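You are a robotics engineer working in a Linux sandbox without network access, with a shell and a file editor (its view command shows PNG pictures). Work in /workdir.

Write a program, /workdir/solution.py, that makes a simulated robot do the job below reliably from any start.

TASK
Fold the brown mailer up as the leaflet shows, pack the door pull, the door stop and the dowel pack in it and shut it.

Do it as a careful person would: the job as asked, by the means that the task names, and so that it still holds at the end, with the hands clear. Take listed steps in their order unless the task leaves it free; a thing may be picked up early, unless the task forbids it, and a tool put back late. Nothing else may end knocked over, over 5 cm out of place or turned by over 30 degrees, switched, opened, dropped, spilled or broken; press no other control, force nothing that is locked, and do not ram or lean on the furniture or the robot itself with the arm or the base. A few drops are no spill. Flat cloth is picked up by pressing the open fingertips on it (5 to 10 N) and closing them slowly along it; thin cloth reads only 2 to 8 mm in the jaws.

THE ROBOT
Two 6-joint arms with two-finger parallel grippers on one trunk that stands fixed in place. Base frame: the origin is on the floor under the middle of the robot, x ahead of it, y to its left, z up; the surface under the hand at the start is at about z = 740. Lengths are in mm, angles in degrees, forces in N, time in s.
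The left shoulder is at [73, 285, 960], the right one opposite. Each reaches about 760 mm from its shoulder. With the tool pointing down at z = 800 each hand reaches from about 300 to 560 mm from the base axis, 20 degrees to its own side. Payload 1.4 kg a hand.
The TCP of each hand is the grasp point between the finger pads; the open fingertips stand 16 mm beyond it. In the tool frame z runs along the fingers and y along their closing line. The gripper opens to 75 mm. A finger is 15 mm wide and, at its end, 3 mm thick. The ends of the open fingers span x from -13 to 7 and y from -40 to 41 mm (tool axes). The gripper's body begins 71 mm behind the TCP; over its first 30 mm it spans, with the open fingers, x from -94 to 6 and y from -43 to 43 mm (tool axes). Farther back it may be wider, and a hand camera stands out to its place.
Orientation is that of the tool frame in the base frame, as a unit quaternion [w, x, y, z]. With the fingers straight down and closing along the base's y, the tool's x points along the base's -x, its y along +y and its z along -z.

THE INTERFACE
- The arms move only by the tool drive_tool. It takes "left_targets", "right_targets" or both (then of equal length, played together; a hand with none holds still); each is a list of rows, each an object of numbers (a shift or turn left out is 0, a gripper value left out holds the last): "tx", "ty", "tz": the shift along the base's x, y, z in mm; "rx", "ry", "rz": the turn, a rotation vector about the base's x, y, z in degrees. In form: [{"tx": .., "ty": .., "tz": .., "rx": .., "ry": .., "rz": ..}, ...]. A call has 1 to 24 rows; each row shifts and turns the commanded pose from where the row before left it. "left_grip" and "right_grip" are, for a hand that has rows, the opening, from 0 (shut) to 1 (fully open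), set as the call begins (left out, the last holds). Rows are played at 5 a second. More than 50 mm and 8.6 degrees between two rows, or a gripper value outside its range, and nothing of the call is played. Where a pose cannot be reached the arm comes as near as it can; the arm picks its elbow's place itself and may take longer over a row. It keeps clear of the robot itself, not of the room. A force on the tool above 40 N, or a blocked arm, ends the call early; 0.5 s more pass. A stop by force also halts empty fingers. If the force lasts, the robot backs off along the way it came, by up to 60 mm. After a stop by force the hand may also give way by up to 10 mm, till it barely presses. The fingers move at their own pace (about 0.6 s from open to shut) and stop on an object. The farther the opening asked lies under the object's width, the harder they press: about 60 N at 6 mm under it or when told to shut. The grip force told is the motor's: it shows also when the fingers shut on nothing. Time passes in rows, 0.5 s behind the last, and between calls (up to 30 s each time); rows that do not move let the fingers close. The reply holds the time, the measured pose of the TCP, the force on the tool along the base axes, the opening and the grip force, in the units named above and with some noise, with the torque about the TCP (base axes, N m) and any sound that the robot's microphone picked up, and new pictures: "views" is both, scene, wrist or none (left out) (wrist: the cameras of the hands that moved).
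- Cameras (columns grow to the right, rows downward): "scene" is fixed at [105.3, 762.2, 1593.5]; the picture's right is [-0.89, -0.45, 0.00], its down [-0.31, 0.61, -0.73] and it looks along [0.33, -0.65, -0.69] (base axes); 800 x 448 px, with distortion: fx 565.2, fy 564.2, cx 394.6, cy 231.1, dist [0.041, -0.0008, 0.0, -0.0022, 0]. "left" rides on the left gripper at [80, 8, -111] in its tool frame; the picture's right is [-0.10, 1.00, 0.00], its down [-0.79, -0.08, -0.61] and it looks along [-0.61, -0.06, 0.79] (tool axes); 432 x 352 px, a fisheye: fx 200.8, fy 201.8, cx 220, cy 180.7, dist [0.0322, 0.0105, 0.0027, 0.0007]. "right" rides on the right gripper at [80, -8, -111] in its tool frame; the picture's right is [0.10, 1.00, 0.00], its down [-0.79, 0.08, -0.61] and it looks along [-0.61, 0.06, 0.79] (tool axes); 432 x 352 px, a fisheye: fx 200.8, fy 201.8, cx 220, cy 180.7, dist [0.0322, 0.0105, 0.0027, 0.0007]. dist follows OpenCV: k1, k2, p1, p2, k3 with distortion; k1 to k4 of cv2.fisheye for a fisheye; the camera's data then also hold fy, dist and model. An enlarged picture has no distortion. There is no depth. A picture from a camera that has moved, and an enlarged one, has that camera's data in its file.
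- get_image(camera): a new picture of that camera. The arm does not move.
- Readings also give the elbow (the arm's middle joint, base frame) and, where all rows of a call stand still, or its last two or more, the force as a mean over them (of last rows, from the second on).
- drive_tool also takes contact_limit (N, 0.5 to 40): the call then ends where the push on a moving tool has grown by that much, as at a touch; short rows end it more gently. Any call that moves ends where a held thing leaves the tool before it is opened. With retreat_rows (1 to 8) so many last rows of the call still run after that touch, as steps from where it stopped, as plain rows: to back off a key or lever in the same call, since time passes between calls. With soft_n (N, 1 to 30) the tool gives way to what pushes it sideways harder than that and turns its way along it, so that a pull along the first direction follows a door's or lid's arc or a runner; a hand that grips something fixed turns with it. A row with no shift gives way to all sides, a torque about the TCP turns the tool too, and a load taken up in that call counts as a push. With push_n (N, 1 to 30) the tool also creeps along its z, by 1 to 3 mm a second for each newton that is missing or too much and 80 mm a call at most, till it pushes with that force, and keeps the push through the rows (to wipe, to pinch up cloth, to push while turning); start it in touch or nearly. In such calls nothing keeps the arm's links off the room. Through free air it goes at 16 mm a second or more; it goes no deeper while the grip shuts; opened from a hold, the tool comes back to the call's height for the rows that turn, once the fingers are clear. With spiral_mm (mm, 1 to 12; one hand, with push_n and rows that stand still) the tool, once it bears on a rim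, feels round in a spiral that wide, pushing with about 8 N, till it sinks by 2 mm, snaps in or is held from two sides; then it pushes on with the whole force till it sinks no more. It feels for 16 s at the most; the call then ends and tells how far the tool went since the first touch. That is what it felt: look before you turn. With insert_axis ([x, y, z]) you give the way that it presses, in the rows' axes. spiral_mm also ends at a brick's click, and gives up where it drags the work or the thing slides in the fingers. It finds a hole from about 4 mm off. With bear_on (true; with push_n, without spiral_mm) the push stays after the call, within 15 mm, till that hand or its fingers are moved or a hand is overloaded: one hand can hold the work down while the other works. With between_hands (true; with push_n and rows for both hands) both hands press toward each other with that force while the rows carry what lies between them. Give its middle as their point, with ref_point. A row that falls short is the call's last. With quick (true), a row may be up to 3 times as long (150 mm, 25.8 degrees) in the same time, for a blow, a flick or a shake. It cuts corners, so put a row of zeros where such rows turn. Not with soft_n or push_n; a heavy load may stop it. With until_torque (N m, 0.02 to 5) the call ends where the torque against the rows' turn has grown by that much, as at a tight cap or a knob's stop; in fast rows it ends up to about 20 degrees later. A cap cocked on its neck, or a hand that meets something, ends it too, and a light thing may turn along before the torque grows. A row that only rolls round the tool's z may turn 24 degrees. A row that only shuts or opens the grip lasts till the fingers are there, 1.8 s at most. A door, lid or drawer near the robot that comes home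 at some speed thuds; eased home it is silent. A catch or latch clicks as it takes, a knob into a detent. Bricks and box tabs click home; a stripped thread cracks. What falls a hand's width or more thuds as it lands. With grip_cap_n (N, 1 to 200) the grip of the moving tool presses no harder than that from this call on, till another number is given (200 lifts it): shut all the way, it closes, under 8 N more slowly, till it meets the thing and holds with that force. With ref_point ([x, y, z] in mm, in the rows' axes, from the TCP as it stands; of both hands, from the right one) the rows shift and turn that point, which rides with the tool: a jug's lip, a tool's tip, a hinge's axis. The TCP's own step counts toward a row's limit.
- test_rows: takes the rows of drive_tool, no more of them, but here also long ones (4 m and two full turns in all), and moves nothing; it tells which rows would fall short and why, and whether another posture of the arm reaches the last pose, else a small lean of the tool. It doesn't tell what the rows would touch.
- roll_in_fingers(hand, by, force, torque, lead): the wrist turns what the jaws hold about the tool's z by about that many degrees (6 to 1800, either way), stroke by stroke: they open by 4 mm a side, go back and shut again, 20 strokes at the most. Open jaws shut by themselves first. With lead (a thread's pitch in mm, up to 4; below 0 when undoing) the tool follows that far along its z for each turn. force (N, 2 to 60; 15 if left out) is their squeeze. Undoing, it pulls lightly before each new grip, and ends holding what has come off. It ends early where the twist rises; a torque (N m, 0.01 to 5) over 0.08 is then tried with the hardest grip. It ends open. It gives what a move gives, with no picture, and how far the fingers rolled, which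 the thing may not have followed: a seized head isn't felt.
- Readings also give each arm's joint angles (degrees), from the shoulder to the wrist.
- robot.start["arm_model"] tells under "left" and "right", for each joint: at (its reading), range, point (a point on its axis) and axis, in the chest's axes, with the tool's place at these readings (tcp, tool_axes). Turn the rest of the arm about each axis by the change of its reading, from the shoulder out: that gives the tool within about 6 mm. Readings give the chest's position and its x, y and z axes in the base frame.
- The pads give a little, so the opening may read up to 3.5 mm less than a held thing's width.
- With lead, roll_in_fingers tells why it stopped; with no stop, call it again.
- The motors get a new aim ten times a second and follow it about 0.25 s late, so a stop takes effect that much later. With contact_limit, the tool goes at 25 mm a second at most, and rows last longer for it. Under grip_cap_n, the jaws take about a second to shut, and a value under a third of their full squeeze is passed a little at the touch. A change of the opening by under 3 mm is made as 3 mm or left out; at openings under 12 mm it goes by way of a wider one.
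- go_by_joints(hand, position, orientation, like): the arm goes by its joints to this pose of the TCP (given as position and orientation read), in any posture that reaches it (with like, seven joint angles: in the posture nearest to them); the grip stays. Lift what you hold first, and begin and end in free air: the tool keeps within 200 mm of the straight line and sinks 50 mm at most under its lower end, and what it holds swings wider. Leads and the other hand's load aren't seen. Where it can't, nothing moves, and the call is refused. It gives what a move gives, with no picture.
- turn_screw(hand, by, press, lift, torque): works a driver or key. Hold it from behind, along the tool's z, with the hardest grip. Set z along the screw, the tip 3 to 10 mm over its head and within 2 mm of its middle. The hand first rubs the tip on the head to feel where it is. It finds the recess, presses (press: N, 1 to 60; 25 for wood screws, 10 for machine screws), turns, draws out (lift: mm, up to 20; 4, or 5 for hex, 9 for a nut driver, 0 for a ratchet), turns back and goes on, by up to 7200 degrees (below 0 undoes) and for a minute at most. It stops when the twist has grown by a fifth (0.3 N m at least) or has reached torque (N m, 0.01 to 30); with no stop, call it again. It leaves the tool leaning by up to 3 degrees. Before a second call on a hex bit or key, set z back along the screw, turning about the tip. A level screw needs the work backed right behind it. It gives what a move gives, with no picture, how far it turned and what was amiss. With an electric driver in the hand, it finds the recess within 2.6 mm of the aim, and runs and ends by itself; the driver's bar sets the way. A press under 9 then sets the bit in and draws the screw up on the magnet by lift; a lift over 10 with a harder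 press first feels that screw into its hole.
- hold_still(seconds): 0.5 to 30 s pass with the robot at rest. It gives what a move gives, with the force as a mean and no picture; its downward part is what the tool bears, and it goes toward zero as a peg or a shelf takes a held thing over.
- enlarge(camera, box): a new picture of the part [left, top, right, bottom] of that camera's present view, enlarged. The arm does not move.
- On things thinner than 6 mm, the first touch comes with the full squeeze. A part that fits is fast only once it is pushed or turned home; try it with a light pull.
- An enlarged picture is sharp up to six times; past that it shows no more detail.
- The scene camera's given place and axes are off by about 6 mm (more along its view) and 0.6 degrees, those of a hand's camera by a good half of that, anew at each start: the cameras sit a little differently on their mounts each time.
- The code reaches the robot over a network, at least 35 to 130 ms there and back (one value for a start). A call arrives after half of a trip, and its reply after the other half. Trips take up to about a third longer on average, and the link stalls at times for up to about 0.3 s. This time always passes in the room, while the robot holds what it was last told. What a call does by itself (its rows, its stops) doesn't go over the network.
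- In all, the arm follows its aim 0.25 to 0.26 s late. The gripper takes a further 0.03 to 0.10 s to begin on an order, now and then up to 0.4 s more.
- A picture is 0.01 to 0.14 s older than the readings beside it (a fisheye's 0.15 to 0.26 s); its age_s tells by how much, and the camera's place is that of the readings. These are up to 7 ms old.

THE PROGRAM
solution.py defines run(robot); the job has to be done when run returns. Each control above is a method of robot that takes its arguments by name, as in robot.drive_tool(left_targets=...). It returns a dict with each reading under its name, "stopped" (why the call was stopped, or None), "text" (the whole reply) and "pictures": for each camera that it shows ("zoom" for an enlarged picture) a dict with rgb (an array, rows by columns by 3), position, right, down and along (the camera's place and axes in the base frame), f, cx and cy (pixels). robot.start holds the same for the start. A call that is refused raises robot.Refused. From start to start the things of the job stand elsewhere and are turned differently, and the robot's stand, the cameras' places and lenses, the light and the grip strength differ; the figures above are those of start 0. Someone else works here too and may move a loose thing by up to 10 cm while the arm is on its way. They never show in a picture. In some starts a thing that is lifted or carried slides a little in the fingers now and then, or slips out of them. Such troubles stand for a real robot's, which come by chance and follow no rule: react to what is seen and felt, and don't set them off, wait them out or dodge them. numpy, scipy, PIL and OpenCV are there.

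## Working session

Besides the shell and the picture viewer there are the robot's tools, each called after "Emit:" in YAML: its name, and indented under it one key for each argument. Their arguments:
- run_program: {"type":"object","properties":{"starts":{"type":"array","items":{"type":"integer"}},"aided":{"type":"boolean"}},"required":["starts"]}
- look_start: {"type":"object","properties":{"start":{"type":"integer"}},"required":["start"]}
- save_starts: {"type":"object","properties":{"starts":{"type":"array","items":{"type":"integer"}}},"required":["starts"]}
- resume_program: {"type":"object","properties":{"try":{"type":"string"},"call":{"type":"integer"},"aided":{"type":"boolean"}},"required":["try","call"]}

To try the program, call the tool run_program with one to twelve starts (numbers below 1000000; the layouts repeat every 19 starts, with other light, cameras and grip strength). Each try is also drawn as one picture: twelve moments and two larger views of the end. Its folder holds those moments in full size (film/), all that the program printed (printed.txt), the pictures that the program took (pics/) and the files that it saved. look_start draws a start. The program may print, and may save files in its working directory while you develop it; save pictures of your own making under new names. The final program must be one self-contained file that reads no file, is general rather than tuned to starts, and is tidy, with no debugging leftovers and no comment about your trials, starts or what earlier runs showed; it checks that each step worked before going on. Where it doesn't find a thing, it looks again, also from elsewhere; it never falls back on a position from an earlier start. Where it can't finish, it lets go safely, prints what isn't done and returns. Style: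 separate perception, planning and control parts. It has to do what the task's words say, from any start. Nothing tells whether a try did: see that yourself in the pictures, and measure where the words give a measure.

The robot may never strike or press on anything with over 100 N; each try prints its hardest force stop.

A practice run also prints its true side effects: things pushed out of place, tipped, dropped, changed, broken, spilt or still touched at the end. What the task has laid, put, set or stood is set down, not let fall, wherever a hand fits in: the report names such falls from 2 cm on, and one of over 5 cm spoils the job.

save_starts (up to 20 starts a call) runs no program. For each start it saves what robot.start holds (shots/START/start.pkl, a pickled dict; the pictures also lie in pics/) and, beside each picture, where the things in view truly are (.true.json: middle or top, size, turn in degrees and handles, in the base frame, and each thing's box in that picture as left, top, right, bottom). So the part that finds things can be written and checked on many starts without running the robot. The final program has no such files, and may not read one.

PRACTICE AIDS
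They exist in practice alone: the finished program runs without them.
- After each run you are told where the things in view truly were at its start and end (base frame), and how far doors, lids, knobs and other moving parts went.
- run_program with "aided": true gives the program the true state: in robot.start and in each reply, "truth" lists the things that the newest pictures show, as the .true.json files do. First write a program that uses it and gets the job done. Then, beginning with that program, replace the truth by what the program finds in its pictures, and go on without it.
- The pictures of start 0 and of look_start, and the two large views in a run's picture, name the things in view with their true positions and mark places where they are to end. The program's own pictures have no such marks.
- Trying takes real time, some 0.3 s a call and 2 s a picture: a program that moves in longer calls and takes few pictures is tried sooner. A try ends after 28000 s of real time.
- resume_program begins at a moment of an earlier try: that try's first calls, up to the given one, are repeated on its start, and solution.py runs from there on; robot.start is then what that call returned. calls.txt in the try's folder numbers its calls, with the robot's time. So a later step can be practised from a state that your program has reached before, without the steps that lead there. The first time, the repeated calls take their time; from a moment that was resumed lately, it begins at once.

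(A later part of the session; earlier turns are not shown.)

```bash
cd /workdir; cat f/control.py
```

```text
from perception import *

NO_FORCE = np.zeros(3)
SHELF = 162, 852
ESCAPES = (0, 0), (60, 0), (130, 0), (210, 0), (290, 0), (20, 70), (90, 90)


class Setback(Exception):
    """A step did not go as planned."""


def require(condition, complaint):
    if not condition:
        raise Setback(complaint)


@lru_cache(None)
def hand_spheres(gap):
    """Centres, in the tool frame, and radii of spheres that cover the gripper and its camera."""
    spheres = [(x, s * (gap / 2 + r / 2), FINGERTIP - h, r) for s in (1, -1)
               for h, back, r in ((4, -4, 4), (12, -10, 4), (22, -17, 5), (36, -30, 8), (52, -48, 11), (64, -70, 12))
               for x in np.linspace(back, 6.5 - r, 1 + int((6.5 - back) / (1.6 * r)))]
    wide = max(41, gap / 2 + 22) - 12
    spheres += [(x, y, -70, 14) for x in np.linspace(-82, -6, 5) for y in np.linspace(-wide, wide, 5)]
    spheres += [(-44, 0, z, 38) for z in (-100, -130, -160)] + [(x, 0, -128, 12) for x in (10, 30, 50)]
    return np.array(spheres + [(88, 0, -120, 26)])


def shelf_distance(points):
    return np.hypot(np.maximum(points[:, 0] - SHELF[0], 0), np.maximum(points[:, 2] - SHELF[1], 0))


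def spacing(spheres, others):
    """Distance of each sphere from the nearest of some others."""
    return (np.linalg.norm(spheres[0][:, None] - others[0], axis=-1) - others[1]).min(1) - spheres[1]


class Arm:
    """Turns wanted fingertip poses and forces into joint aims that allow for soft joints, friction and play."""
    STIFFNESS = np.array([80, 80, 80, 10, 10, 10.0])
    FRICTION = np.array([0.35, 1.25, 0.88, 0.7, 0.82, 0.52])
    PLAY = np.array([0.19, 0.06, 0.05, 0.08, 0.1, 0.0])

    def __init__(self, name, start):
        self.name = name
        self.side = 1 if name == 'left' else -1
        self.stated = self.chain = Chain(start['arm_model'][name])
        self.base = self.stated.points[0] * [1, 1, 0] + TABLE * UP
        self.bias = np.array([0, 0, -0.25, 0, 0, 0])
        self.point = np.array([0, 0, FINGERTIP])
        self.cargo = np.zeros((0, 4))
        self.grip = None
        self.adrift = False
        self.read(start)
        self.restart()

    def read(self, reply):
        rough = np.array(reply[self.name + '_joint angles'])[Chain.JOINTS]
        self.reading = self.stated.solve(np.array(reply[self.name + '_position']),
                                         from_quat(reply[self.name + '_orientation']), rough, steps=4)[0]
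        self.gap = reply[self.name + '_finger_gap']

    def restart(self):
        """Plan on from where the arm stands."""
        self.aim = self.wanted = self.farthest = self.reading
        self.sense, self.trim = np.zeros(6), np.zeros(6)
        self.force = NO_FORCE
        self.queue = []
        self.played()

    def played(self):
        self.last_played = self.wanted, self.farthest, self.sense, self.trim, self.force

    def cancel(self):
        """Forget the rows that have not been played."""
        self.wanted, self.farthest, self.sense, self.trim, self.force = self.last_played
        self.queue, self.grip = [], None

    @property
    def q(self):
        """The joint angles, which trail their motors by the play."""
        return self.reading - self.PLAY * self.last_played[2]

    def pose(self, q=None):
        """Place of the working point, and the tool axes."""
        tcp, rot = self.chain.pose(self.q if q is None else q)
        return tcp + rot @ self.point, rot

    def planned(self):
        return self.pose(self.wanted)

    def solve(self, place, rot, q):
        return self.chain.solve(place - rot @ self.point, rot, q)

    def posture(self, place, rot):
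        """Joint readings for a pose, wherever the arm stands now, and by how much they miss it."""
        azimuth = heading(place - self.base)
        likely, best = -to_rotvec(leaning(azimuth).T @ rot)[2], None
        for roll in sorted((0, -80, 80), key=lambda roll: abs(roll - likely))[:2]:
            found = self.solve(place, rot, np.array([azimuth, 50, 60, 40, 90, roll]))
            best = found if best is None or found[1] < best[1] else best
            if best[1] < 0.1:
                break
        return best

    def margin(self, q):
        """Degrees left to the nearest joint limit."""
        return np.abs(q[:, None] - self.chain.range).min()

    def spheres(self, q, gap=None):
        """Centres and radii of spheres that cover the arm from the elbow on, with what it carries."""
        tcp, rot, points, directions = self.chain.links(q)
        gap = max(self.gap, (self.grip or 0) * JAW) if gap is None else gap
        hand = np.r_[hand_spheres(round(gap)), self.cargo]
        links = np.r_[np.linspace(points[2], points[3], 9), [points[4], points[4] - 42 * directions[4]]]
        return np.r_[tcp + hand[:, :3] @ rot.T, links], np.r_[hand[:, 3], np.full(len(links), 38)]

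    def room(self, q, things, beside=None, beyond=0, gap=None):
        """Least distance of the arm, from so far behind the fingertips on, to things, table, shelf and other arm."""
        points, sizes = self.spheres(q, gap)
        counted = np.linalg.norm(points - self.pose(q)[0], axis=1) >= beyond
        points, sizes = points[counted], sizes[counted]
        room = (np.min([things.query(points)[0], points[:, 2] - TABLE, shelf_distance(points)], 0) - sizes).min()
        return room if beside is None else min(room, spacing((points, sizes), beside).min() - 20)

    def step(self, q, force):
        moved = q - self.farthest
        self.sense = np.where((moved * self.sense <= 0) & (np.abs(moved) > 0.15), np.sign(moved), self.sense)
        self.farthest = np.where(moved * self.sense > 0, q, self.farthest)
        self.wanted, self.force = q, force
        self.send(self.FRICTION * self.sense)

    def send(self, lead, counter=NO_FORCE, at=NO_FORCE):
        tcp, rot, points, directions = self.chain.links(self.wanted)
        torque = (np.cross(directions, tcp + rot @ self.point - points) @ self.force
                  + np.cross(directions, at - points) @ counter) / 1000
        aim = self.wanted + self.bias + self.trim + lead + self.PLAY * self.sense + np.degrees(torque / self.STIFFNESS)
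        self.queue.append(np.clip(aim, self.chain.range[:, 0] + 0.3, self.chain.range[:, 1] - 0.3))

    def brace(self, counter=NO_FORCE, at=NO_FORCE):
        """Queue a row in which the arm stands firm in its friction and answers a force at some point."""
        self.send(0, counter, at)

    def line(self, place=None, rot=None, force=None, speed=120, spin=35, rows=1):
        """Queue a straight move of the working point, ending with this force on what it touches."""
        p0, r0 = self.planned()
        f0 = self.force
        shift = np.zeros(3) if place is None else place - p0
        swing = np.zeros(3) if rot is None else to_rotvec(rot @ r0.T)
        force = f0 if force is None else np.asarray(force, float)
        rows = int(max(rows, np.ceil(5 * max(np.linalg.norm(shift) / speed, np.linalg.norm(swing) / spin) - 0.02)))
        for f in np.arange(1, rows + 1) / rows:
            q, miss = self.solve(p0 + f * shift, from_rotvec(f * swing) @ r0, self.wanted)
            require(miss < 15, f'the {self.name} arm cannot reach there')
            self.step(q, f0 + f * (force - f0))

    def row(self, place, rot=None, force=None):
        """Queue a move that takes a single row, to keep in step with the other arm."""
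        self.line(place, rot, force, speed=np.inf, spin=np.inf)

    def shift(self, by=NO_FORCE, back=0, **options):
        """Queue a straight move by so much, and so far back along the fingers."""
        place, rot = self.planned()
        self.line(place + by - back * rot[:, 2], **options)

    def route(self, stations):
        """Postures, a row apart, of an eased move by the joints through some postures."""
        stations = np.array([self.wanted, *stations])
        poses = [self.pose(q) for q in stations]
        rows = [0.01 + max(np.abs(qb - qa).max() / 6, np.linalg.norm(b[0] - a[0]) / 32,
                           np.linalg.norm(to_rotvec(b[1] @ a[1].T)) / 6)
                for qa, qb, a, b in zip(stations, stations[1:], poses, poses[1:])]
        marks, count = np.r_[0, np.cumsum(rows)], 3 + int(sum(rows))
        at = marks[-1] * (1 - cos(180 * np.arange(1, count + 1) / count)) / 2
        return np.stack([np.interp(at, marks, joint) for joint in stations.T], 1)

    def correct(self):
        """Queue a nudge that takes out what is left of the error at the end of a free move."""
        error = self.wanted - self.q
        sense = np.where(np.abs(error) > 0.1, np.sign(error), self.sense)
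        nudge = np.where(np.abs(error) > 0.1, error + 0.8 * (self.FRICTION + self.PLAY) * (sense - self.sense), 0)
        self.queue.append(self.aim + nudge)
        self.sense, self.farthest = sense, self.wanted

    def stiffen(self):
        """Lean against whatever load has pushed the arm off its plan."""
        self.trim = np.clip(self.trim + 0.8 * (self.wanted - self.q), -9, 9)

    def relax(self, rows=3):
        """Queue rows in which the arm stops pressing and leaning."""
        force, trim = self.force, self.trim
        for f in np.linspace(1, 0, rows + 1)[1:]:
            self.trim = f * trim
            self.step(self.wanted, f * force)

    def use(self, finger=None, gap=None):
        """Work with the middle of the fingertips, or with the one fingertip that lies toward a direction."""
        gap = self.gap if gap is None else gap
        across = 0 if finger is None else np.sign(self.planned()[1][:, 1] @ finger) * gap / 2
        self.point = np.array([0, across, FINGERTIP])

    def open(self, gap):
        self.grip = float(np.clip(gap / JAW, 0, 1))

    @property
    def home(self):
        """Where the arm waits: high, on its own side and out of the other's way."""
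        return np.array([250, 470 * self.side, 960.0]), leaning(35 * self.side)


class Rig:
    """Plays the queued moves of both arms."""

    def __init__(self, robot):
        self.robot = robot
        self.left, self.right = self.arms = Arm('left', robot.start), Arm('right', robot.start)
        self.clicks = 0

    def other(self, arm):
        return self.left if arm is self.right else self.right

    def call(self, control, **arguments):
        try:
            reply = getattr(self.robot, control)(**arguments)
        except self.robot.Refused as refusal:
            raise Setback(f'the robot refused: {refusal}')
        if 'left_position' in reply:
            for arm in self.arms:
                arm.read(reply)
        self.clicks += sum(line.count('click') for line in reply['text'].splitlines() if 'heard' in line)
        return reply

    def go(self, still=0, **options):
        """Play what is queued, and then so many rows that stand still."""
        arms = [arm for arm in self.arms if arm.queue or arm.grip is not None]
        if not arms:
            return self.wait(still / 5) if still else None
        rows = {arm: [] for arm in arms}
        for i in range(max(1, *(len(arm.queue) for arm in arms)) + still):
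            steps = {}
            for arm in arms:
                p0, r0 = arm.stated.pose(arm.aim)
                arm.aim = arm.queue[i] if i < len(arm.queue) else arm.aim
                p1, r1 = arm.stated.pose(arm.aim)
                steps[arm] = np.r_[p1 - p0, to_rotvec(r1 @ r0.T)]
            parts = 1 + int(max(max(np.linalg.norm(s[:3]) / 49, np.linalg.norm(s[3:]) / 8.5) for s in steps.values()))
            for arm in arms:
                rows[arm] += [dict(zip(('tx', 'ty', 'tz', 'rx', 'ry', 'rz'), (steps[arm] / parts).tolist()))] * parts
        options.update({arm.name + '_grip': arm.grip for arm in arms if arm.grip is not None})
        for arm in arms:
            arm.queue, arm.grip = [], None
            arm.played()
        try:
            for i in range(0, len(rows[arms[0]]), 24):
                targets = {arm.name + '_targets': rows[arm][i:i + 24] for arm in arms}
                reply = self.call('drive_tool', **targets, **options)
                require(not reply['stopped'] and 'short' not in reply['text'], 'a move was cut short')
        except Setback:
            for arm in arms:
                arm.restart()
                arm.adrift = True
            raise

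    def wait(self, seconds):
        self.call('hold_still', seconds=max(0.5, seconds))

    def anchor(self, arm):
        """In free air, tell the robot anew where the arm is to be, since a stop leaves that uncertain."""
        tcp, rot = arm.stated.pose(arm.aim)
        x, y, z, w = Rotation.from_matrix(rot).as_quat().tolist()
        self.call('go_by_joints', hand=arm.name, position=tcp.tolist(), orientation=[w, x, y, z],
                  like=np.insert(arm.aim, 2, 0).tolist())
        arm.adrift = False

    def obstacles(self):
        return np.zeros((1, 3))

    def travel(self, arm, place, rot):
        """Queue a move through free air, by the shortest of some ways that keeps clear of everything."""
        goal, miss = arm.posture(place, rot)
        require(miss < 15, f'the {arm.name} arm cannot reach there')
        things, other = cKDTree(self.obstacles()), self.other(arm)
        beside, start = other.spheres(other.wanted), arm.planned()[0]
        at_start, at_goal = (arm.room(q, things, beside) for q in (arm.wanted, goal))

        def raised(q, height, back):
            p, r = arm.pose(q)
            return arm.solve(p + height * UP - back * r[:, 2], r, q)[0]

        def ways():
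            yield []
            home = arm.posture(*arm.home)[0]
            outs, ins = ([raised(q, *escape) for escape in ESCAPES] for q in (arm.wanted, goal))
            yield from sorted(([a, *via, b] for via in ([], [home], [raised(home, 130, 0)]) for a in outs for b in ins),
                              key=lambda way: np.abs(np.diff([arm.wanted, *way, goal], axis=0)).max(1).sum())

        def lack(q):
            here = arm.pose(q)[0]
            need = min(30, at_start + 0.2 * np.linalg.norm(here - start), at_goal + 0.2 * np.linalg.norm(here - place))
            return (need - arm.room(q, things, beside)) * 20 / max(need, 12)

        least, best = 14, None
        for way in ways():
            route, worst = arm.route([*way, goal]), 0
            for q in route[np.argsort(np.arange(len(route)) % 4, kind='stable')]:
                worst = max(worst, lack(q))
                if worst >= least:
                    break
            else:
                least, best = worst, route
            if least < 3:
                break
        require(best is not None, f'the {arm.name} arm finds no free way')
        arm.trim = np.zeros(6)
        for q in best:
            arm.step(q, NO_FORCE)

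    def settle(self, arm, tolerance=1.5):
        """Play what is queued and bring the arm onto its planned place."""
        self.go(still=2)
        for _ in range(3):
            if np.linalg.norm(arm.pose()[0] - arm.planned()[0]) > tolerance:
                arm.correct()
                self.go(still=2)

    def rest(self, *arms):
        for arm in arms:
            arm.use()
            if np.linalg.norm(arm.planned()[0] - arm.home[0]) > 5:
                self.travel(arm, *arm.home)
                self.go()
```

```bash
cd /workdir; cat f/perception.py
```

```text
from models import *


class View:
    """A picture with the camera that took it; table is the table's colour as this camera sees it."""

    def __init__(self, picture, place, rot, hidden, table):
        self.picture, self.place, self.rot, self.hidden, self.table = picture, place, rot, hidden, table

    def posed(self, place, rot):
        view = copy.copy(self)
        view.place, view.rot = place, rot
        return view

    def moved(self, change):
        """The same picture as seen by a camera shifted and turned a little."""
        return self.posed(self.place + change[:3], from_rotvec(change[3:]) @ self.rot)

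    def project(self, points):
        """Pixels of points in the room; those that the fisheye cannot see land far outside the picture."""
        lens = self.picture
        x, y, z = np.moveaxis((points - self.place) @ self.rot, -1, 0)
        r = np.hypot(x, y) + 1e-9
        angle = np.arctan2(r, z)
        gain = angle * np.polyval([*lens['dist'][::-1], 1], angle ** 2) / r
        pixels = np.stack([lens['cx'] + lens['f'] * x * gain, lens['cy'] + lens['fy'] * y * gain], -1)
        return np.where(angle[..., None] < 1.4, pixels, -1000.0)

    def shows(self, pixels):
        """Which pixels lie in the picture and are not covered by the robot."""
        return map_coordinates((~self.hidden).view(np.uint8), [pixels[..., 1], pixels[..., 0]], order=0) > 0

    def sample(self, image, pixels):
        return map_coordinates(image, [pixels[..., 1], pixels[..., 0]], order=1)

    def across(self, points, along, outward):
        """Pixels of points on edges, and the normals of those edges in the picture."""
        pixels = self.project(points)
        tangent = self.project(points + along) - pixels
        normal = tangent[:, ::-1] * [1, -1] / (np.linalg.norm(tangent, axis=1)[:, None] + 1e-9)
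        return pixels, normal * np.sign(((self.project(points + outward) - pixels) * normal).sum(1))[:, None]

    @cached_property
    def logs(self):
        return np.log(gaussian_filter(self.picture['rgb'].astype(np.float32), (0.8, 0.8, 0)) + 12)

    @cached_property
    def yellowness(self):
        """High on card and pale wood, about zero on the table, the floor and the robot, in light and in shade."""
        return (self.logs - self.table) @ np.float32([-0.3, 1.3, -1])

    @cached_property
    def redness(self):
        """About zero on the table, above that on red wood, below it on everything grey, yellow or green."""
        return (self.logs - self.table) @ np.float32([1, -1.45, 0.45])

    @cached_property
    def brightness(self):
        return np.ascontiguousarray(self.logs[..., 1])


def gripper_solids(gap):
    """Point sets in the tool frame whose hulls hold the fingers and the gripper's body."""
    profile = [(0, -6, 2.5), (20, -20, 6), (40, -38, 13), (55, -58, 18), (68, -90, 22), (74, -94, 24)]
    solids = [[(x, s * y, FINGERTIP - h) for h, back, thick in (lower, upper)
               for x in np.linspace(back, 6.5, 5) for y in (gap / 2, gap / 2 + thick)]
              for s in (1, -1) for lower, upper in zip(profile, profile[1:])]
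    wide = max(48, gap / 2 + 24)
    for half, ends in ((wide, (-57, -74)), (45, (-60, -100))):
        solids.append([(x, y, z) for x in (-94, -40, 6.5) for y in np.linspace(-half, half, 7) for z in ends])
    solids.append([(-44 + 32 * cos(a), 32 * sin(a), z) for a in range(0, 360, 30) for z in (-100, -150, -200)])
    return [np.array(solid, float) for solid in solids]


class HandCamera:
    """The camera on one hand, with what has been learnt about its mount and its colours."""

    def __init__(self, arm, start):
        self.arm = arm
        place, rot = self.stated(start['pictures'][arm.name])
        tcp, tool = arm.stated.pose(arm.reading)
        self.nominal = (place - tcp) @ tool, tool.T @ rot
        self.mount = np.zeros(6)
        self.table = np.zeros(3, np.float32)

    @staticmethod
    def stated(picture):
        return np.array(picture['position'], float), np.column_stack([picture[k] for k in ('right', 'down', 'along')])

    def pose(self, tcp, rot, mount):
        return tcp + rot @ (self.nominal[0] + mount[:3]), rot @ from_rotvec(mount[3:]) @ self.nominal[1]

    def view(self, picture, other):
        """The picture with the camera's true place; the joint readings follow from the place that it states."""
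        arm = self.arm
        place, rot = self.stated(picture)
        rot = rot @ self.nominal[1].T
        arm.reading = arm.stated.solve(place - rot @ self.nominal[0], rot, arm.reading, steps=6)[0]
        tcp, rot = arm.chain.pose(arm.q)
        view = View(picture, *self.pose(tcp, rot, self.mount), None, self.table)
        hidden = np.zeros(picture['rgb'].shape[:2], np.uint8)
        for solid in gripper_solids(arm.gap):
            pixels = view.project(tcp + solid @ rot.T)
            cv2.fillConvexPoly(hidden, cv2.convexHull(pixels[pixels[:, 0] > -999].astype(np.int32)), 1)
        centres, radii = other.spheres(other.q)
        sizes = picture['f'] * radii / np.linalg.norm(centres - view.place, axis=1)
        for pixel, size in zip(view.project(centres).astype(int).tolist(), sizes):
            cv2.circle(hidden, pixel, int(1.15 * size), 1, -1)
        rows, columns = np.indices(hidden.shape)
        hidden[np.hypot(columns - picture['cx'], rows - picture['cy']) > 1.12 * picture['f']] = 1
        view.hidden = cv2.dilate(hidden, np.ones((11, 11), np.uint8)) > 0
        return view

    def learn_table(self, views, blank):
        """Take the table's colour from just outside the rim of the flat blank."""
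        ring, colours = blank.point((RIM_POINT + 25 * RIM_OUT)[BLANK_RIM]), []
        for view in views:
            pixels = view.project(ring[panel_at(blank.local(ring)) < 0])
            columns, rows = pixels[view.shows(pixels)].astype(int).T
            colours.append(view.logs[rows, columns] - view.logs[rows, columns, 1:2])
        self.table = np.median(np.vstack(colours), 0)


def table_grid(x_range, y_range, step, height=TABLE):
    x, y = np.meshgrid(np.arange(*x_range, step), np.arange(*y_range, step), indexing='ij')
    return np.stack([x, y, np.full(x.shape, height)], -1).astype(float)


def peaks(curves):
    """Place, to a fraction of a step, and height of the top of each row."""
    rows, top = np.arange(len(curves)), curves[:, 1:-1].argmax(1) + 1
    a, b, c = curves[rows, top - 1], curves[rows, top], curves[rows, top + 1]
    return top + np.clip(0.5 * (a - c) / np.minimum(a - 2 * b + c, -1e-6), -1, 1), b


def robust_step(misfit, spread, offset=0.0, weight=1.0, least=0.4):
    """One Gauss-Newton step that gives little weight to outliers.

    Spread is how far each unknown may stray from its first guess, offset how far it has already."""
    residual = misfit(np.zeros(len(spread)))
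    jac = np.stack([(misfit(0.01 * e) - residual) / 0.01 for e in np.eye(len(spread))], 1)
    scale = max(least, 1.5 * np.median(np.abs(residual)))
    weight = weight / (1 + (residual / scale) ** 2) ** 2 / scale ** 2
    normal = jac.T @ (weight[:, None] * jac) + np.diag(1 / spread ** 2)
    return -np.linalg.solve(normal, jac.T @ (weight * residual) + offset / spread ** 2), residual


def search_blank(view, near=None):
    """Rough pose of the flat blank: the best match of its outline to the card colour on the table."""
    step, half = 8, 46
    grid = table_grid((200 - half * step, 620 + half * step), (-350 - half * step, 350 + half * step), step)
    pixels = view.project(grid)
    seen, colour = view.shows(pixels), view.sample(view.yellowness, pixels)
    low, high = np.percentile(colour[seen], [40, 96])
    card = (np.clip(2 * (colour - (low + high) / 2) / (high - low + 1e-3), -0.7, 0.7) * seen).astype(np.float32)
    best = None
    for yaw in range(-180, 180, 5) if near is None else near.yaw + np.arange(-16, 17, 4):
        shape = np.zeros((2 * half + 1, 2 * half + 1), np.uint8)
        for panel in PANELS.values():
            corners = panel['outline'] @ turn(UP, yaw)[:2, :2].T / step + half
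            cv2.fillPoly(shape, [np.round(corners[:, ::-1]).astype(np.int32)], 1)
        template = 1.5 * shape - 0.5 * cv2.dilate(shape, np.ones((9, 9), np.uint8))
        score = cv2.matchTemplate(card, template.astype(np.float32), cv2.TM_CCORR)
        if near is not None:
            score[np.linalg.norm(grid[half:-half, half:-half] - near.origin, axis=-1) > 130] = -1e9
        i, j = np.unravel_index(score.argmax(), score.shape)
        if best is None or score[i, j] > best[0]:
            best = score[i, j], Mailer(*grid[i + half, j + half, :2], yaw)
    return best[1]


def register(view, blank):
    """Correct a view's camera pose by the rim of the flat blank; also gives how many rim points fit."""
    image = gaussian_filter(view.picture['rgb'].astype(np.float32) @ np.float32([0.3, 0.9, -0.6]), 0.7)
    points, outward = blank.point(RIM_POINT[BLANK_RIM] + CARD * UP), RIM_OUT[BLANK_RIM] @ blank.rot.T
    for reach in (22, 14, 8, 5, 3, 3):
        pixels, normal = view.across(points, np.cross(UP, outward), outward)
        offsets = np.arange(-reach - 1.5, reach + 1.6, 0.5)
        line = pixels[:, None] + offsets[:, None] * normal[:, None]
        profile, seen = view.sample(image, line), view.shows(line)
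        found, strength = peaks((profile[:, :-2] - profile[:, 2:]) * seen[:, :-2] * seen[:, 2:])
        good = (strength > 4) & view.shows(pixels)
        if good.sum() < 40:
            return view, 0
        target = pixels + (offsets[1] + 0.5 * found)[:, None] * normal

        def misfit(change):
            return ((view.moved(change).project(points[good]) - target[good]) * normal[good]).sum(1)

        for _ in range(4):
            change, residual = robust_step(misfit, np.array([20, 20, 20, 6, 6, 6.0]))
            view = view.moved(change)
    return view, int((np.abs(residual) < 0.8).sum())


def sight_blank(view, blank):
    """The view with its camera placed where it must be if the flat blank lies at this pose."""
    rough = search_blank(view, blank)
    return register(view.posed(blank.point(rough.local(view.place)), blank.rot @ rough.rot.T @ view.rot), blank)


def fit_arms(sightings, blank):
    """Fit the joint offsets and camera mounts to views registered on the blank; gives the blank's pose and the misfit.

    A sighting is (hand camera, joint readings, registered view)."""
    cameras = list(dict.fromkeys(camera for camera, _, _ in sightings))
    prior = np.r_[0.01, 0.01, 0.01, np.tile(np.r_[[0.25] * 6, [1.4] * 3, [0.25] * 3, [1.4] * 3], len(cameras))]

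    def unpack(x):
        return Mailer(blank.x + x[0], blank.y + x[1], blank.yaw + x[2]), dict(zip(cameras, x[3:].reshape(-1, 15)))

    def misfit(x):
        moved, unknowns = unpack(x)
        chains = {camera: camera.arm.stated.corrected(unknowns[camera]) for camera in cameras}
        errors = []
        for camera, q, view in sightings:
            place, rot = camera.pose(*chains[camera].pose(q), unknowns[camera][9:])
            errors += [moved.local(place) - blank.local(view.place),
                       4 * to_rotvec(moved.rot.T @ rot @ view.rot.T @ blank.rot)]
        return np.r_[np.concatenate(errors), prior * x]

    rough = least_squares(misfit, np.zeros(len(prior)), max_nfev=5)
    fit = least_squares(misfit, rough.x, loss='soft_l1', f_scale=2.5, max_nfev=8)
    moved, unknowns = unpack(fit.x)
    for camera in cameras:
        camera.arm.chain, camera.mount = camera.arm.stated.corrected(unknowns[camera]), unknowns[camera][9:]
    return moved, np.sqrt(np.mean(fit.fun[:6 * len(sightings)] ** 2))


class Edges:
    """The edges of a mailer that a view should show: against the background, or against a panel lit otherwise."""

    def __init__(self, box, view):
        rots = box.stacked[0][RIM_PANEL]
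        points, outward = box.carried(RIM_PANEL, RIM_POINT), np.einsum('nij,nj->ni', rots, RIM_OUT)
        face, rays = rots[:, :, 2], points - view.place
        distance, along = np.linalg.norm(rays, axis=1), np.cross(face, outward)
        side = np.cross(along, rays) / distance[:, None]
        keep = np.linalg.norm(side, axis=1) > 0.25
        side *= (np.sign((side * outward).sum(1)) / (np.linalg.norm(side, axis=1) + 1e-9))[:, None]
        pixels, normal = view.across(points, along, side)
        keep &= view.shows(pixels)
        before = box.cast(view.place, points[keep] - 1.5 * side[keep])[0]
        behind, neighbour = box.cast(view.place, points[keep] + 4 * side[keep])
        alike = (box.stacked[0][neighbour, :, 2] * face[keep]).sum(1) > cos(28)
        free = np.isinf(behind)
        plain = (before > distance[keep] - 9) & (behind > distance[keep] - 14) & (free | ~alike)
        chosen = np.flatnonzero(keep)[plain]
        thick = np.sign((side * face).sum(1))[chosen] * CARD / 2
        self.view, self.free, self.panel, self.normal = view, free[plain], RIM_PANEL[chosen], normal[chosen]
        self.points = RIM_POINT[chosen] + np.outer(thick, UP)

    def pixels(self, box):
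        return self.view.project(box.carried(self.panel, self.points))

    def response(self, box, offsets, half):
        """How much like its edge the picture looks at these offsets from each point, in steps of twice half."""
        view = self.view
        line = self.pixels(box)[:, None] + offsets[:, None] * self.normal[:, None]
        inner, outer = line - half * self.normal[:, None], line + half * self.normal[:, None]
        colour = view.sample(view.yellowness, inner) - view.sample(view.yellowness, outer)
        shade = np.abs(view.sample(view.brightness, inner) - view.sample(view.brightness, outer))
        against = np.maximum(colour, 0) / 0.08 * (1 + np.minimum(shade, 0.3))
        return np.where(self.free[:, None], against, shade / 0.2) * view.shows(inner) * view.shows(outer)

    def search(self, box, reach):
        """The offset in pixels to the nearest clear edge from each point, and how clear that edge is."""
        offsets = np.arange(-reach, reach + 0.1, 0.5)
        response = np.sqrt(self.response(box, offsets, 1.25))
        found, strength = peaks(response * np.exp(-0.5 * (offsets / (1.3 * reach)) ** 2))
        return offsets[0] + 0.5 * found, np.clip(2.5 * strength - 1.25, 0, 1)

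    def found(self, box):
        """The part of the outline that is where it should be."""
        there = self.response(box, np.array([-1.0, 0, 1]), 1.5).max(1) > 0.6
        return there[self.free].sum() / max(self.free.sum(), 25)

    def support(self, box, half=2.0):
        """Edges that are there, less those that are missing."""
        response = np.minimum(self.response(box, np.array([-half / 2, half / 2]), half).max(1), 1)
        return np.where(self.free, 1.7 * response - 0.7, 0.8 * response - 0.2).sum()


def support(box, views, half=2.0):
    return sum(Edges(box, view).support(box, half) for view in views)


def varied(box, names, change):
    """The mailer shifted, turned and with folds changed; a name may join several folds with '+'."""
    folds = dict(box.folds)
    for joined, angle in zip(names, change[3:]):
        for name in joined.split('+'):
            folds[name] += angle
    return Mailer(box.x + change[0], box.y + change[1], box.yaw + change[2], folds)


class MailerFit:
    """A mailer fitted to some views; doubts tell how far each fold may be from the guess, shift how far its place."""
    CAMERA_SPREAD = [0.35, 0.35, 0.5, 0.12, 0.12, 0.06]

    def __init__(self, guess, views, doubts, shift=12):
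        self.guess, self.taken, self.names = guess, views, list(doubts)
        self.spread = np.r_[shift / 4, shift / 4, shift / 12, np.array([*doubts.values()]) / 4,
                            self.CAMERA_SPREAD * len(views)]
        self.change = np.zeros(len(self.spread))
        self.refine(16, 10, 6)
        for i, doubt in enumerate(doubts.values()):
            if doubt >= 10:
                self.scan(3 + i, doubt)
        self.refine(6, 4, 3)
        self.box, self.views = self.state(self.change)
        self.quality = [Edges(self.box, view).found(self.box) for view in self.views]

    def state(self, change):
        cameras = change[3 + len(self.names):].reshape(-1, 6)
        return varied(self.guess, self.names, change), [view.moved(c) for view, c in zip(self.taken, cameras)]

    def scan(self, index, doubt):
        """Try one fold over its whole range."""
        def worth(angle):
            self.change[index] = angle
            return support(*self.state(self.change), 2.5) - 3 * abs(angle) / doubt
        self.change[index] = max([self.change[index], *np.arange(-doubt, doubt + 0.1, 2.5)], key=worth)

    def refine(self, *reaches):
        """Draw the mailer's edges onto those in the views, sought so many pixels away."""
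        for reach in reaches:
            box, views = self.state(self.change)
            edges = [Edges(box, view) for view in views]
            found = [e.search(box, reach) for e in edges]
            targets = [e.pixels(box) + f[0][:, None] * e.normal for e, f in zip(edges, found)]
            weight = np.concatenate([f[1] * np.where(e.free, 1, 0.35) for e, f in zip(edges, found)])
            if weight.sum() < 12:
                return

            def misfit(step):
                moved, cameras = self.state(self.change + step)
                return np.concatenate([((view.project(moved.carried(e.panel, e.points)) - target) * e.normal).sum(1)
                                       for view, e, target in zip(cameras, edges, targets)])

            for _ in range(2):
                self.change += robust_step(misfit, self.spread, self.change, weight, least=0.4 + reach / 4)[0]


def search_mailer(guess, view, reach=130):
    """Rough pose of a mailer that has been moved: where its shape covers most card and its surroundings least."""
    chance = np.random.default_rng(0)
    body = guess.local(chance.permutation(guess.cloud())[:200])
    ring = guess.local(chance.permutation(guess.carried(RIM_PANEL, RIM_POINT + 18 * RIM_OUT))[:500])
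    shifts = table_grid((-reach, reach + 1), (-reach, reach + 1), 10, 0).reshape(-1, 1, 3)
    card = np.clip((view.yellowness - 0.07) / 0.04, -1, 1) * ~view.hidden
    best = None
    for spin in range(-32, 33, 4):
        box = guess.at(guess.x, guess.y, guess.yaw + spin)
        around = box.point(ring)[np.isinf(box.cast(view.place, box.point(ring))[0])]
        covered, surrounded = (view.sample(card, view.project(points + shifts)).mean(1)
                               for points in (box.point(body), around))
        score = covered - surrounded
        if best is None or score.max() > best[0]:
            best = score.max(), box.at(*(box.origin + shifts[score.argmax(), 0])[:2], box.yaw)
    return best[1]


class TableMap:
    """The extent of the table, and the tall things that stand on it."""
    STEP = 5

    def __init__(self, views, blank):
        self.grid = table_grid((60, 1100), (-850, 850), self.STEP)
        votes, count = np.zeros((2, *self.grid.shape[:2]))
        middle = np.linalg.norm(self.grid - blank.origin, axis=-1) < 600
        for view in views:
            pixels = view.project(self.grid)
            seen = view.shows(pixels)
            bare = (np.abs(view.sample(view.redness, pixels)) < 0.055) & (view.sample(view.yellowness, pixels) < 0.11)
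            light = view.sample(view.brightness, pixels)
            bare &= seen & (light > np.median(light[bare & seen & middle]) - 0.5)
            votes, count = votes + bare, count + seen
        bare = cv2.medianBlur((votes > 0.45 * count).view(np.uint8), 3)
        card = cv2.dilate((panel_at(blank.local(self.grid)) >= 0).view(np.uint8), np.ones((5, 5), np.uint8)) > 0
        parts = label(cv2.morphologyEx(bare * ~card, cv2.MORPH_OPEN, np.ones((7, 7), np.uint8)))[0]
        beside = np.unique(parts[distance_transform_edt(~card) < 4])
        cells = self.grid[np.isin(parts, beside[beside > 0])]
        self.frame = min((Placed(0, 0, yaw) for yaw in np.arange(-9, 9, 0.5)), key=lambda f: self.area(f, cells))
        self.low, self.high = np.percentile(self.frame.local(cells)[:, :2], [0.3, 99.7], axis=0)
        other = (bare == 0) & ~card & (self.inset(self.grid) > 30)
        other = cv2.morphologyEx(other.view(np.uint8), cv2.MORPH_CLOSE, np.ones((3, 3), np.uint8))
        parts = label(cv2.morphologyEx(other, cv2.MORPH_OPEN, np.ones((3, 3), np.uint8)))[0]
        large = np.flatnonzero(np.bincount(parts.ravel())[1:] * self.STEP ** 2 > 25000) + 1
        self.tall = binary_fill_holes(np.isin(parts, large))
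        self.clear, self.bare = (distance_transform_edt(free) * self.STEP for free in (~self.tall, parts == 0))

    @staticmethod
    def area(frame, cells):
        return np.diff(np.percentile(frame.local(cells)[:, :2], [0.3, 99.7], axis=0), axis=0).prod()

    def inset(self, points):
        """How far points lie within the table's edges."""
        local = self.frame.local(points)[..., :2]
        return np.minimum(local - self.low, self.high - local).min(-1)

    def read(self, chart, points):
        cells = (points - self.grid[0, 0])[..., :2] / self.STEP
        return map_coordinates(chart, np.moveaxis(cells, -1, 0), order=1, mode='nearest')

    def clearance(self, points):
        """How far points lie from the foot of anything tall."""
        return self.read(self.clear, points)

    def elbow_room(self, points):
        """How far points lie from anything that lay on the table, other than the mailer."""
        return self.read(self.bare, points)

    def cloud(self):
        rim = self.tall & (distance_transform_edt(self.tall) < 1.5)
        return (self.grid[rim][::2] + np.arange(0, 281, 14)[:, None, None] * UP).reshape(-1, 3)


def likeness(view, name):
    """Which pixels have the colour of a ware."""
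    if name == 'door pull':
        return (view.redness > 0.045) & (view.yellowness > 0.035)
    if name == 'dowel pack':
        return view.redness < -0.2
    return (view.yellowness - 0.7 * view.redness > 0.125) & (view.redness < -0.04) & (view.redness > -0.2)


def silhouette(thing, eye, grid):
    """Which cells of a level grid the faces of a thing cover, seen from an eye."""
    shape, step = np.zeros(grid.shape[:2], np.uint8), grid[1, 0, 0] - grid[0, 0, 0]
    for face in thing.faces():
        face = eye + (face - eye) * ((eye[2] - grid[0, 0, 2]) / np.maximum(eye[2] - face[:, 2], 20))[:, None]
        cv2.fillPoly(shape, [np.round(16 * (face - grid[0, 0])[:, 1::-1] / step).astype(np.int32)], 1, shift=4)
    return shape > 0


def moments(points):
    """Middle of some points, and the heading of their length."""
    return points.mean(0), heading(np.linalg.eigh(np.cov(points[:, :2].T))[1][:, 1])


def match_ware(ware, eye, grid, patch, seen):
    """Shift and turn a ware till its silhouette lies like a patch of a grid; also gives how well they agree."""
    middle, length = moments(grid[patch])
    for _ in range(4):
        shape = silhouette(ware, eye, grid) & seen
        if shape.sum() < 30:
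            return 0, ware
        centre, axis = moments(grid[shape])
        ware = ware.at(*(ware.origin + middle - centre)[:2], ware.yaw + wrap(length - axis, 180), ware.origin[2])
    shape = silhouette(ware, eye, grid) & seen
    return (shape & patch).sum() / (shape | patch).sum(), ware


def patches(view, name, grid, seen):
    """The patches of a level grid that have about the colour and the size of a ware."""
    alike = (view.sample(likeness(view, name).astype(np.float32), view.project(grid)) > 0.5) & seen
    parts = label(cv2.morphologyEx(alike.view(np.uint8), cv2.MORPH_CLOSE, np.ones((3, 3), np.uint8)))[0]
    areas = np.bincount(parts.ravel()) * (grid[1, 0, 0] - grid[0, 0, 0]) ** 2
    return [binary_fill_holes(parts == i) & seen for i in range(1, len(areas)) if 600 < areas[i] < 12000]


def sight_ware(view, name, grid, box, table):
    """For each patch in a view that could be a ware on the table, how well it matches and how the ware would lie."""
    off_card = distance_transform_edt(~silhouette(box, view.place, grid)) * (grid[1, 0, 0] - grid[0, 0, 0])
    seen = view.shows(view.project(grid)) & (off_card > 6) & (table.clearance(grid) > 6) & (table.inset(grid) > -30)
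    sightings = []
    for patch in patches(view, name, grid, seen):
        (middle, length), matches = moments(grid[patch]), []
        for lie, end in product(WARES[name]['lies'], (0, 180)):
            score, ware = match_ware(Ware(name, *middle[:2], length + end, lie), view.place, grid, patch, seen)
            shape = silhouette(ware, view.place, grid)
            matches.append((score * (0.96 if lie else 1) * min(1, 1.2 * (shape & seen).sum() / max(shape.sum(), 1)), ware))
        sightings.append(max(matches, key=lambda match: match[0]))
    return [sighting for sighting in sightings if sighting[0] > 0.62]


def find_wares(views, name, box, table, near=None):
    """The ways in which a ware may lie on the table, first those on which most views agree."""
    if near is None:
        grid = table_grid((120, 830), (-750, 750), 3, TABLE + 8)
    else:
        grid = table_grid((near.x - 190, near.x + 190), (near.y - 190, near.y + 190), 1.25, TABLE + 8)
    sightings = [(score, ware) for view in views for score, ware in sight_ware(view, name, grid, box, table)
                 if table.clearance(ware.cloud()).min() > 12]

    def worth(sighting):
        score, ware = sighting
        return score + sum(s - 0.6 for s, other in sightings if np.linalg.norm(other.origin - ware.origin) < 30)

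    found = []
    for _, ware in sorted(sightings, key=worth, reverse=True):
        if all(np.linalg.norm(other.origin - ware.origin) > 60 for other in found):
            found.append(ware)
    return found
```

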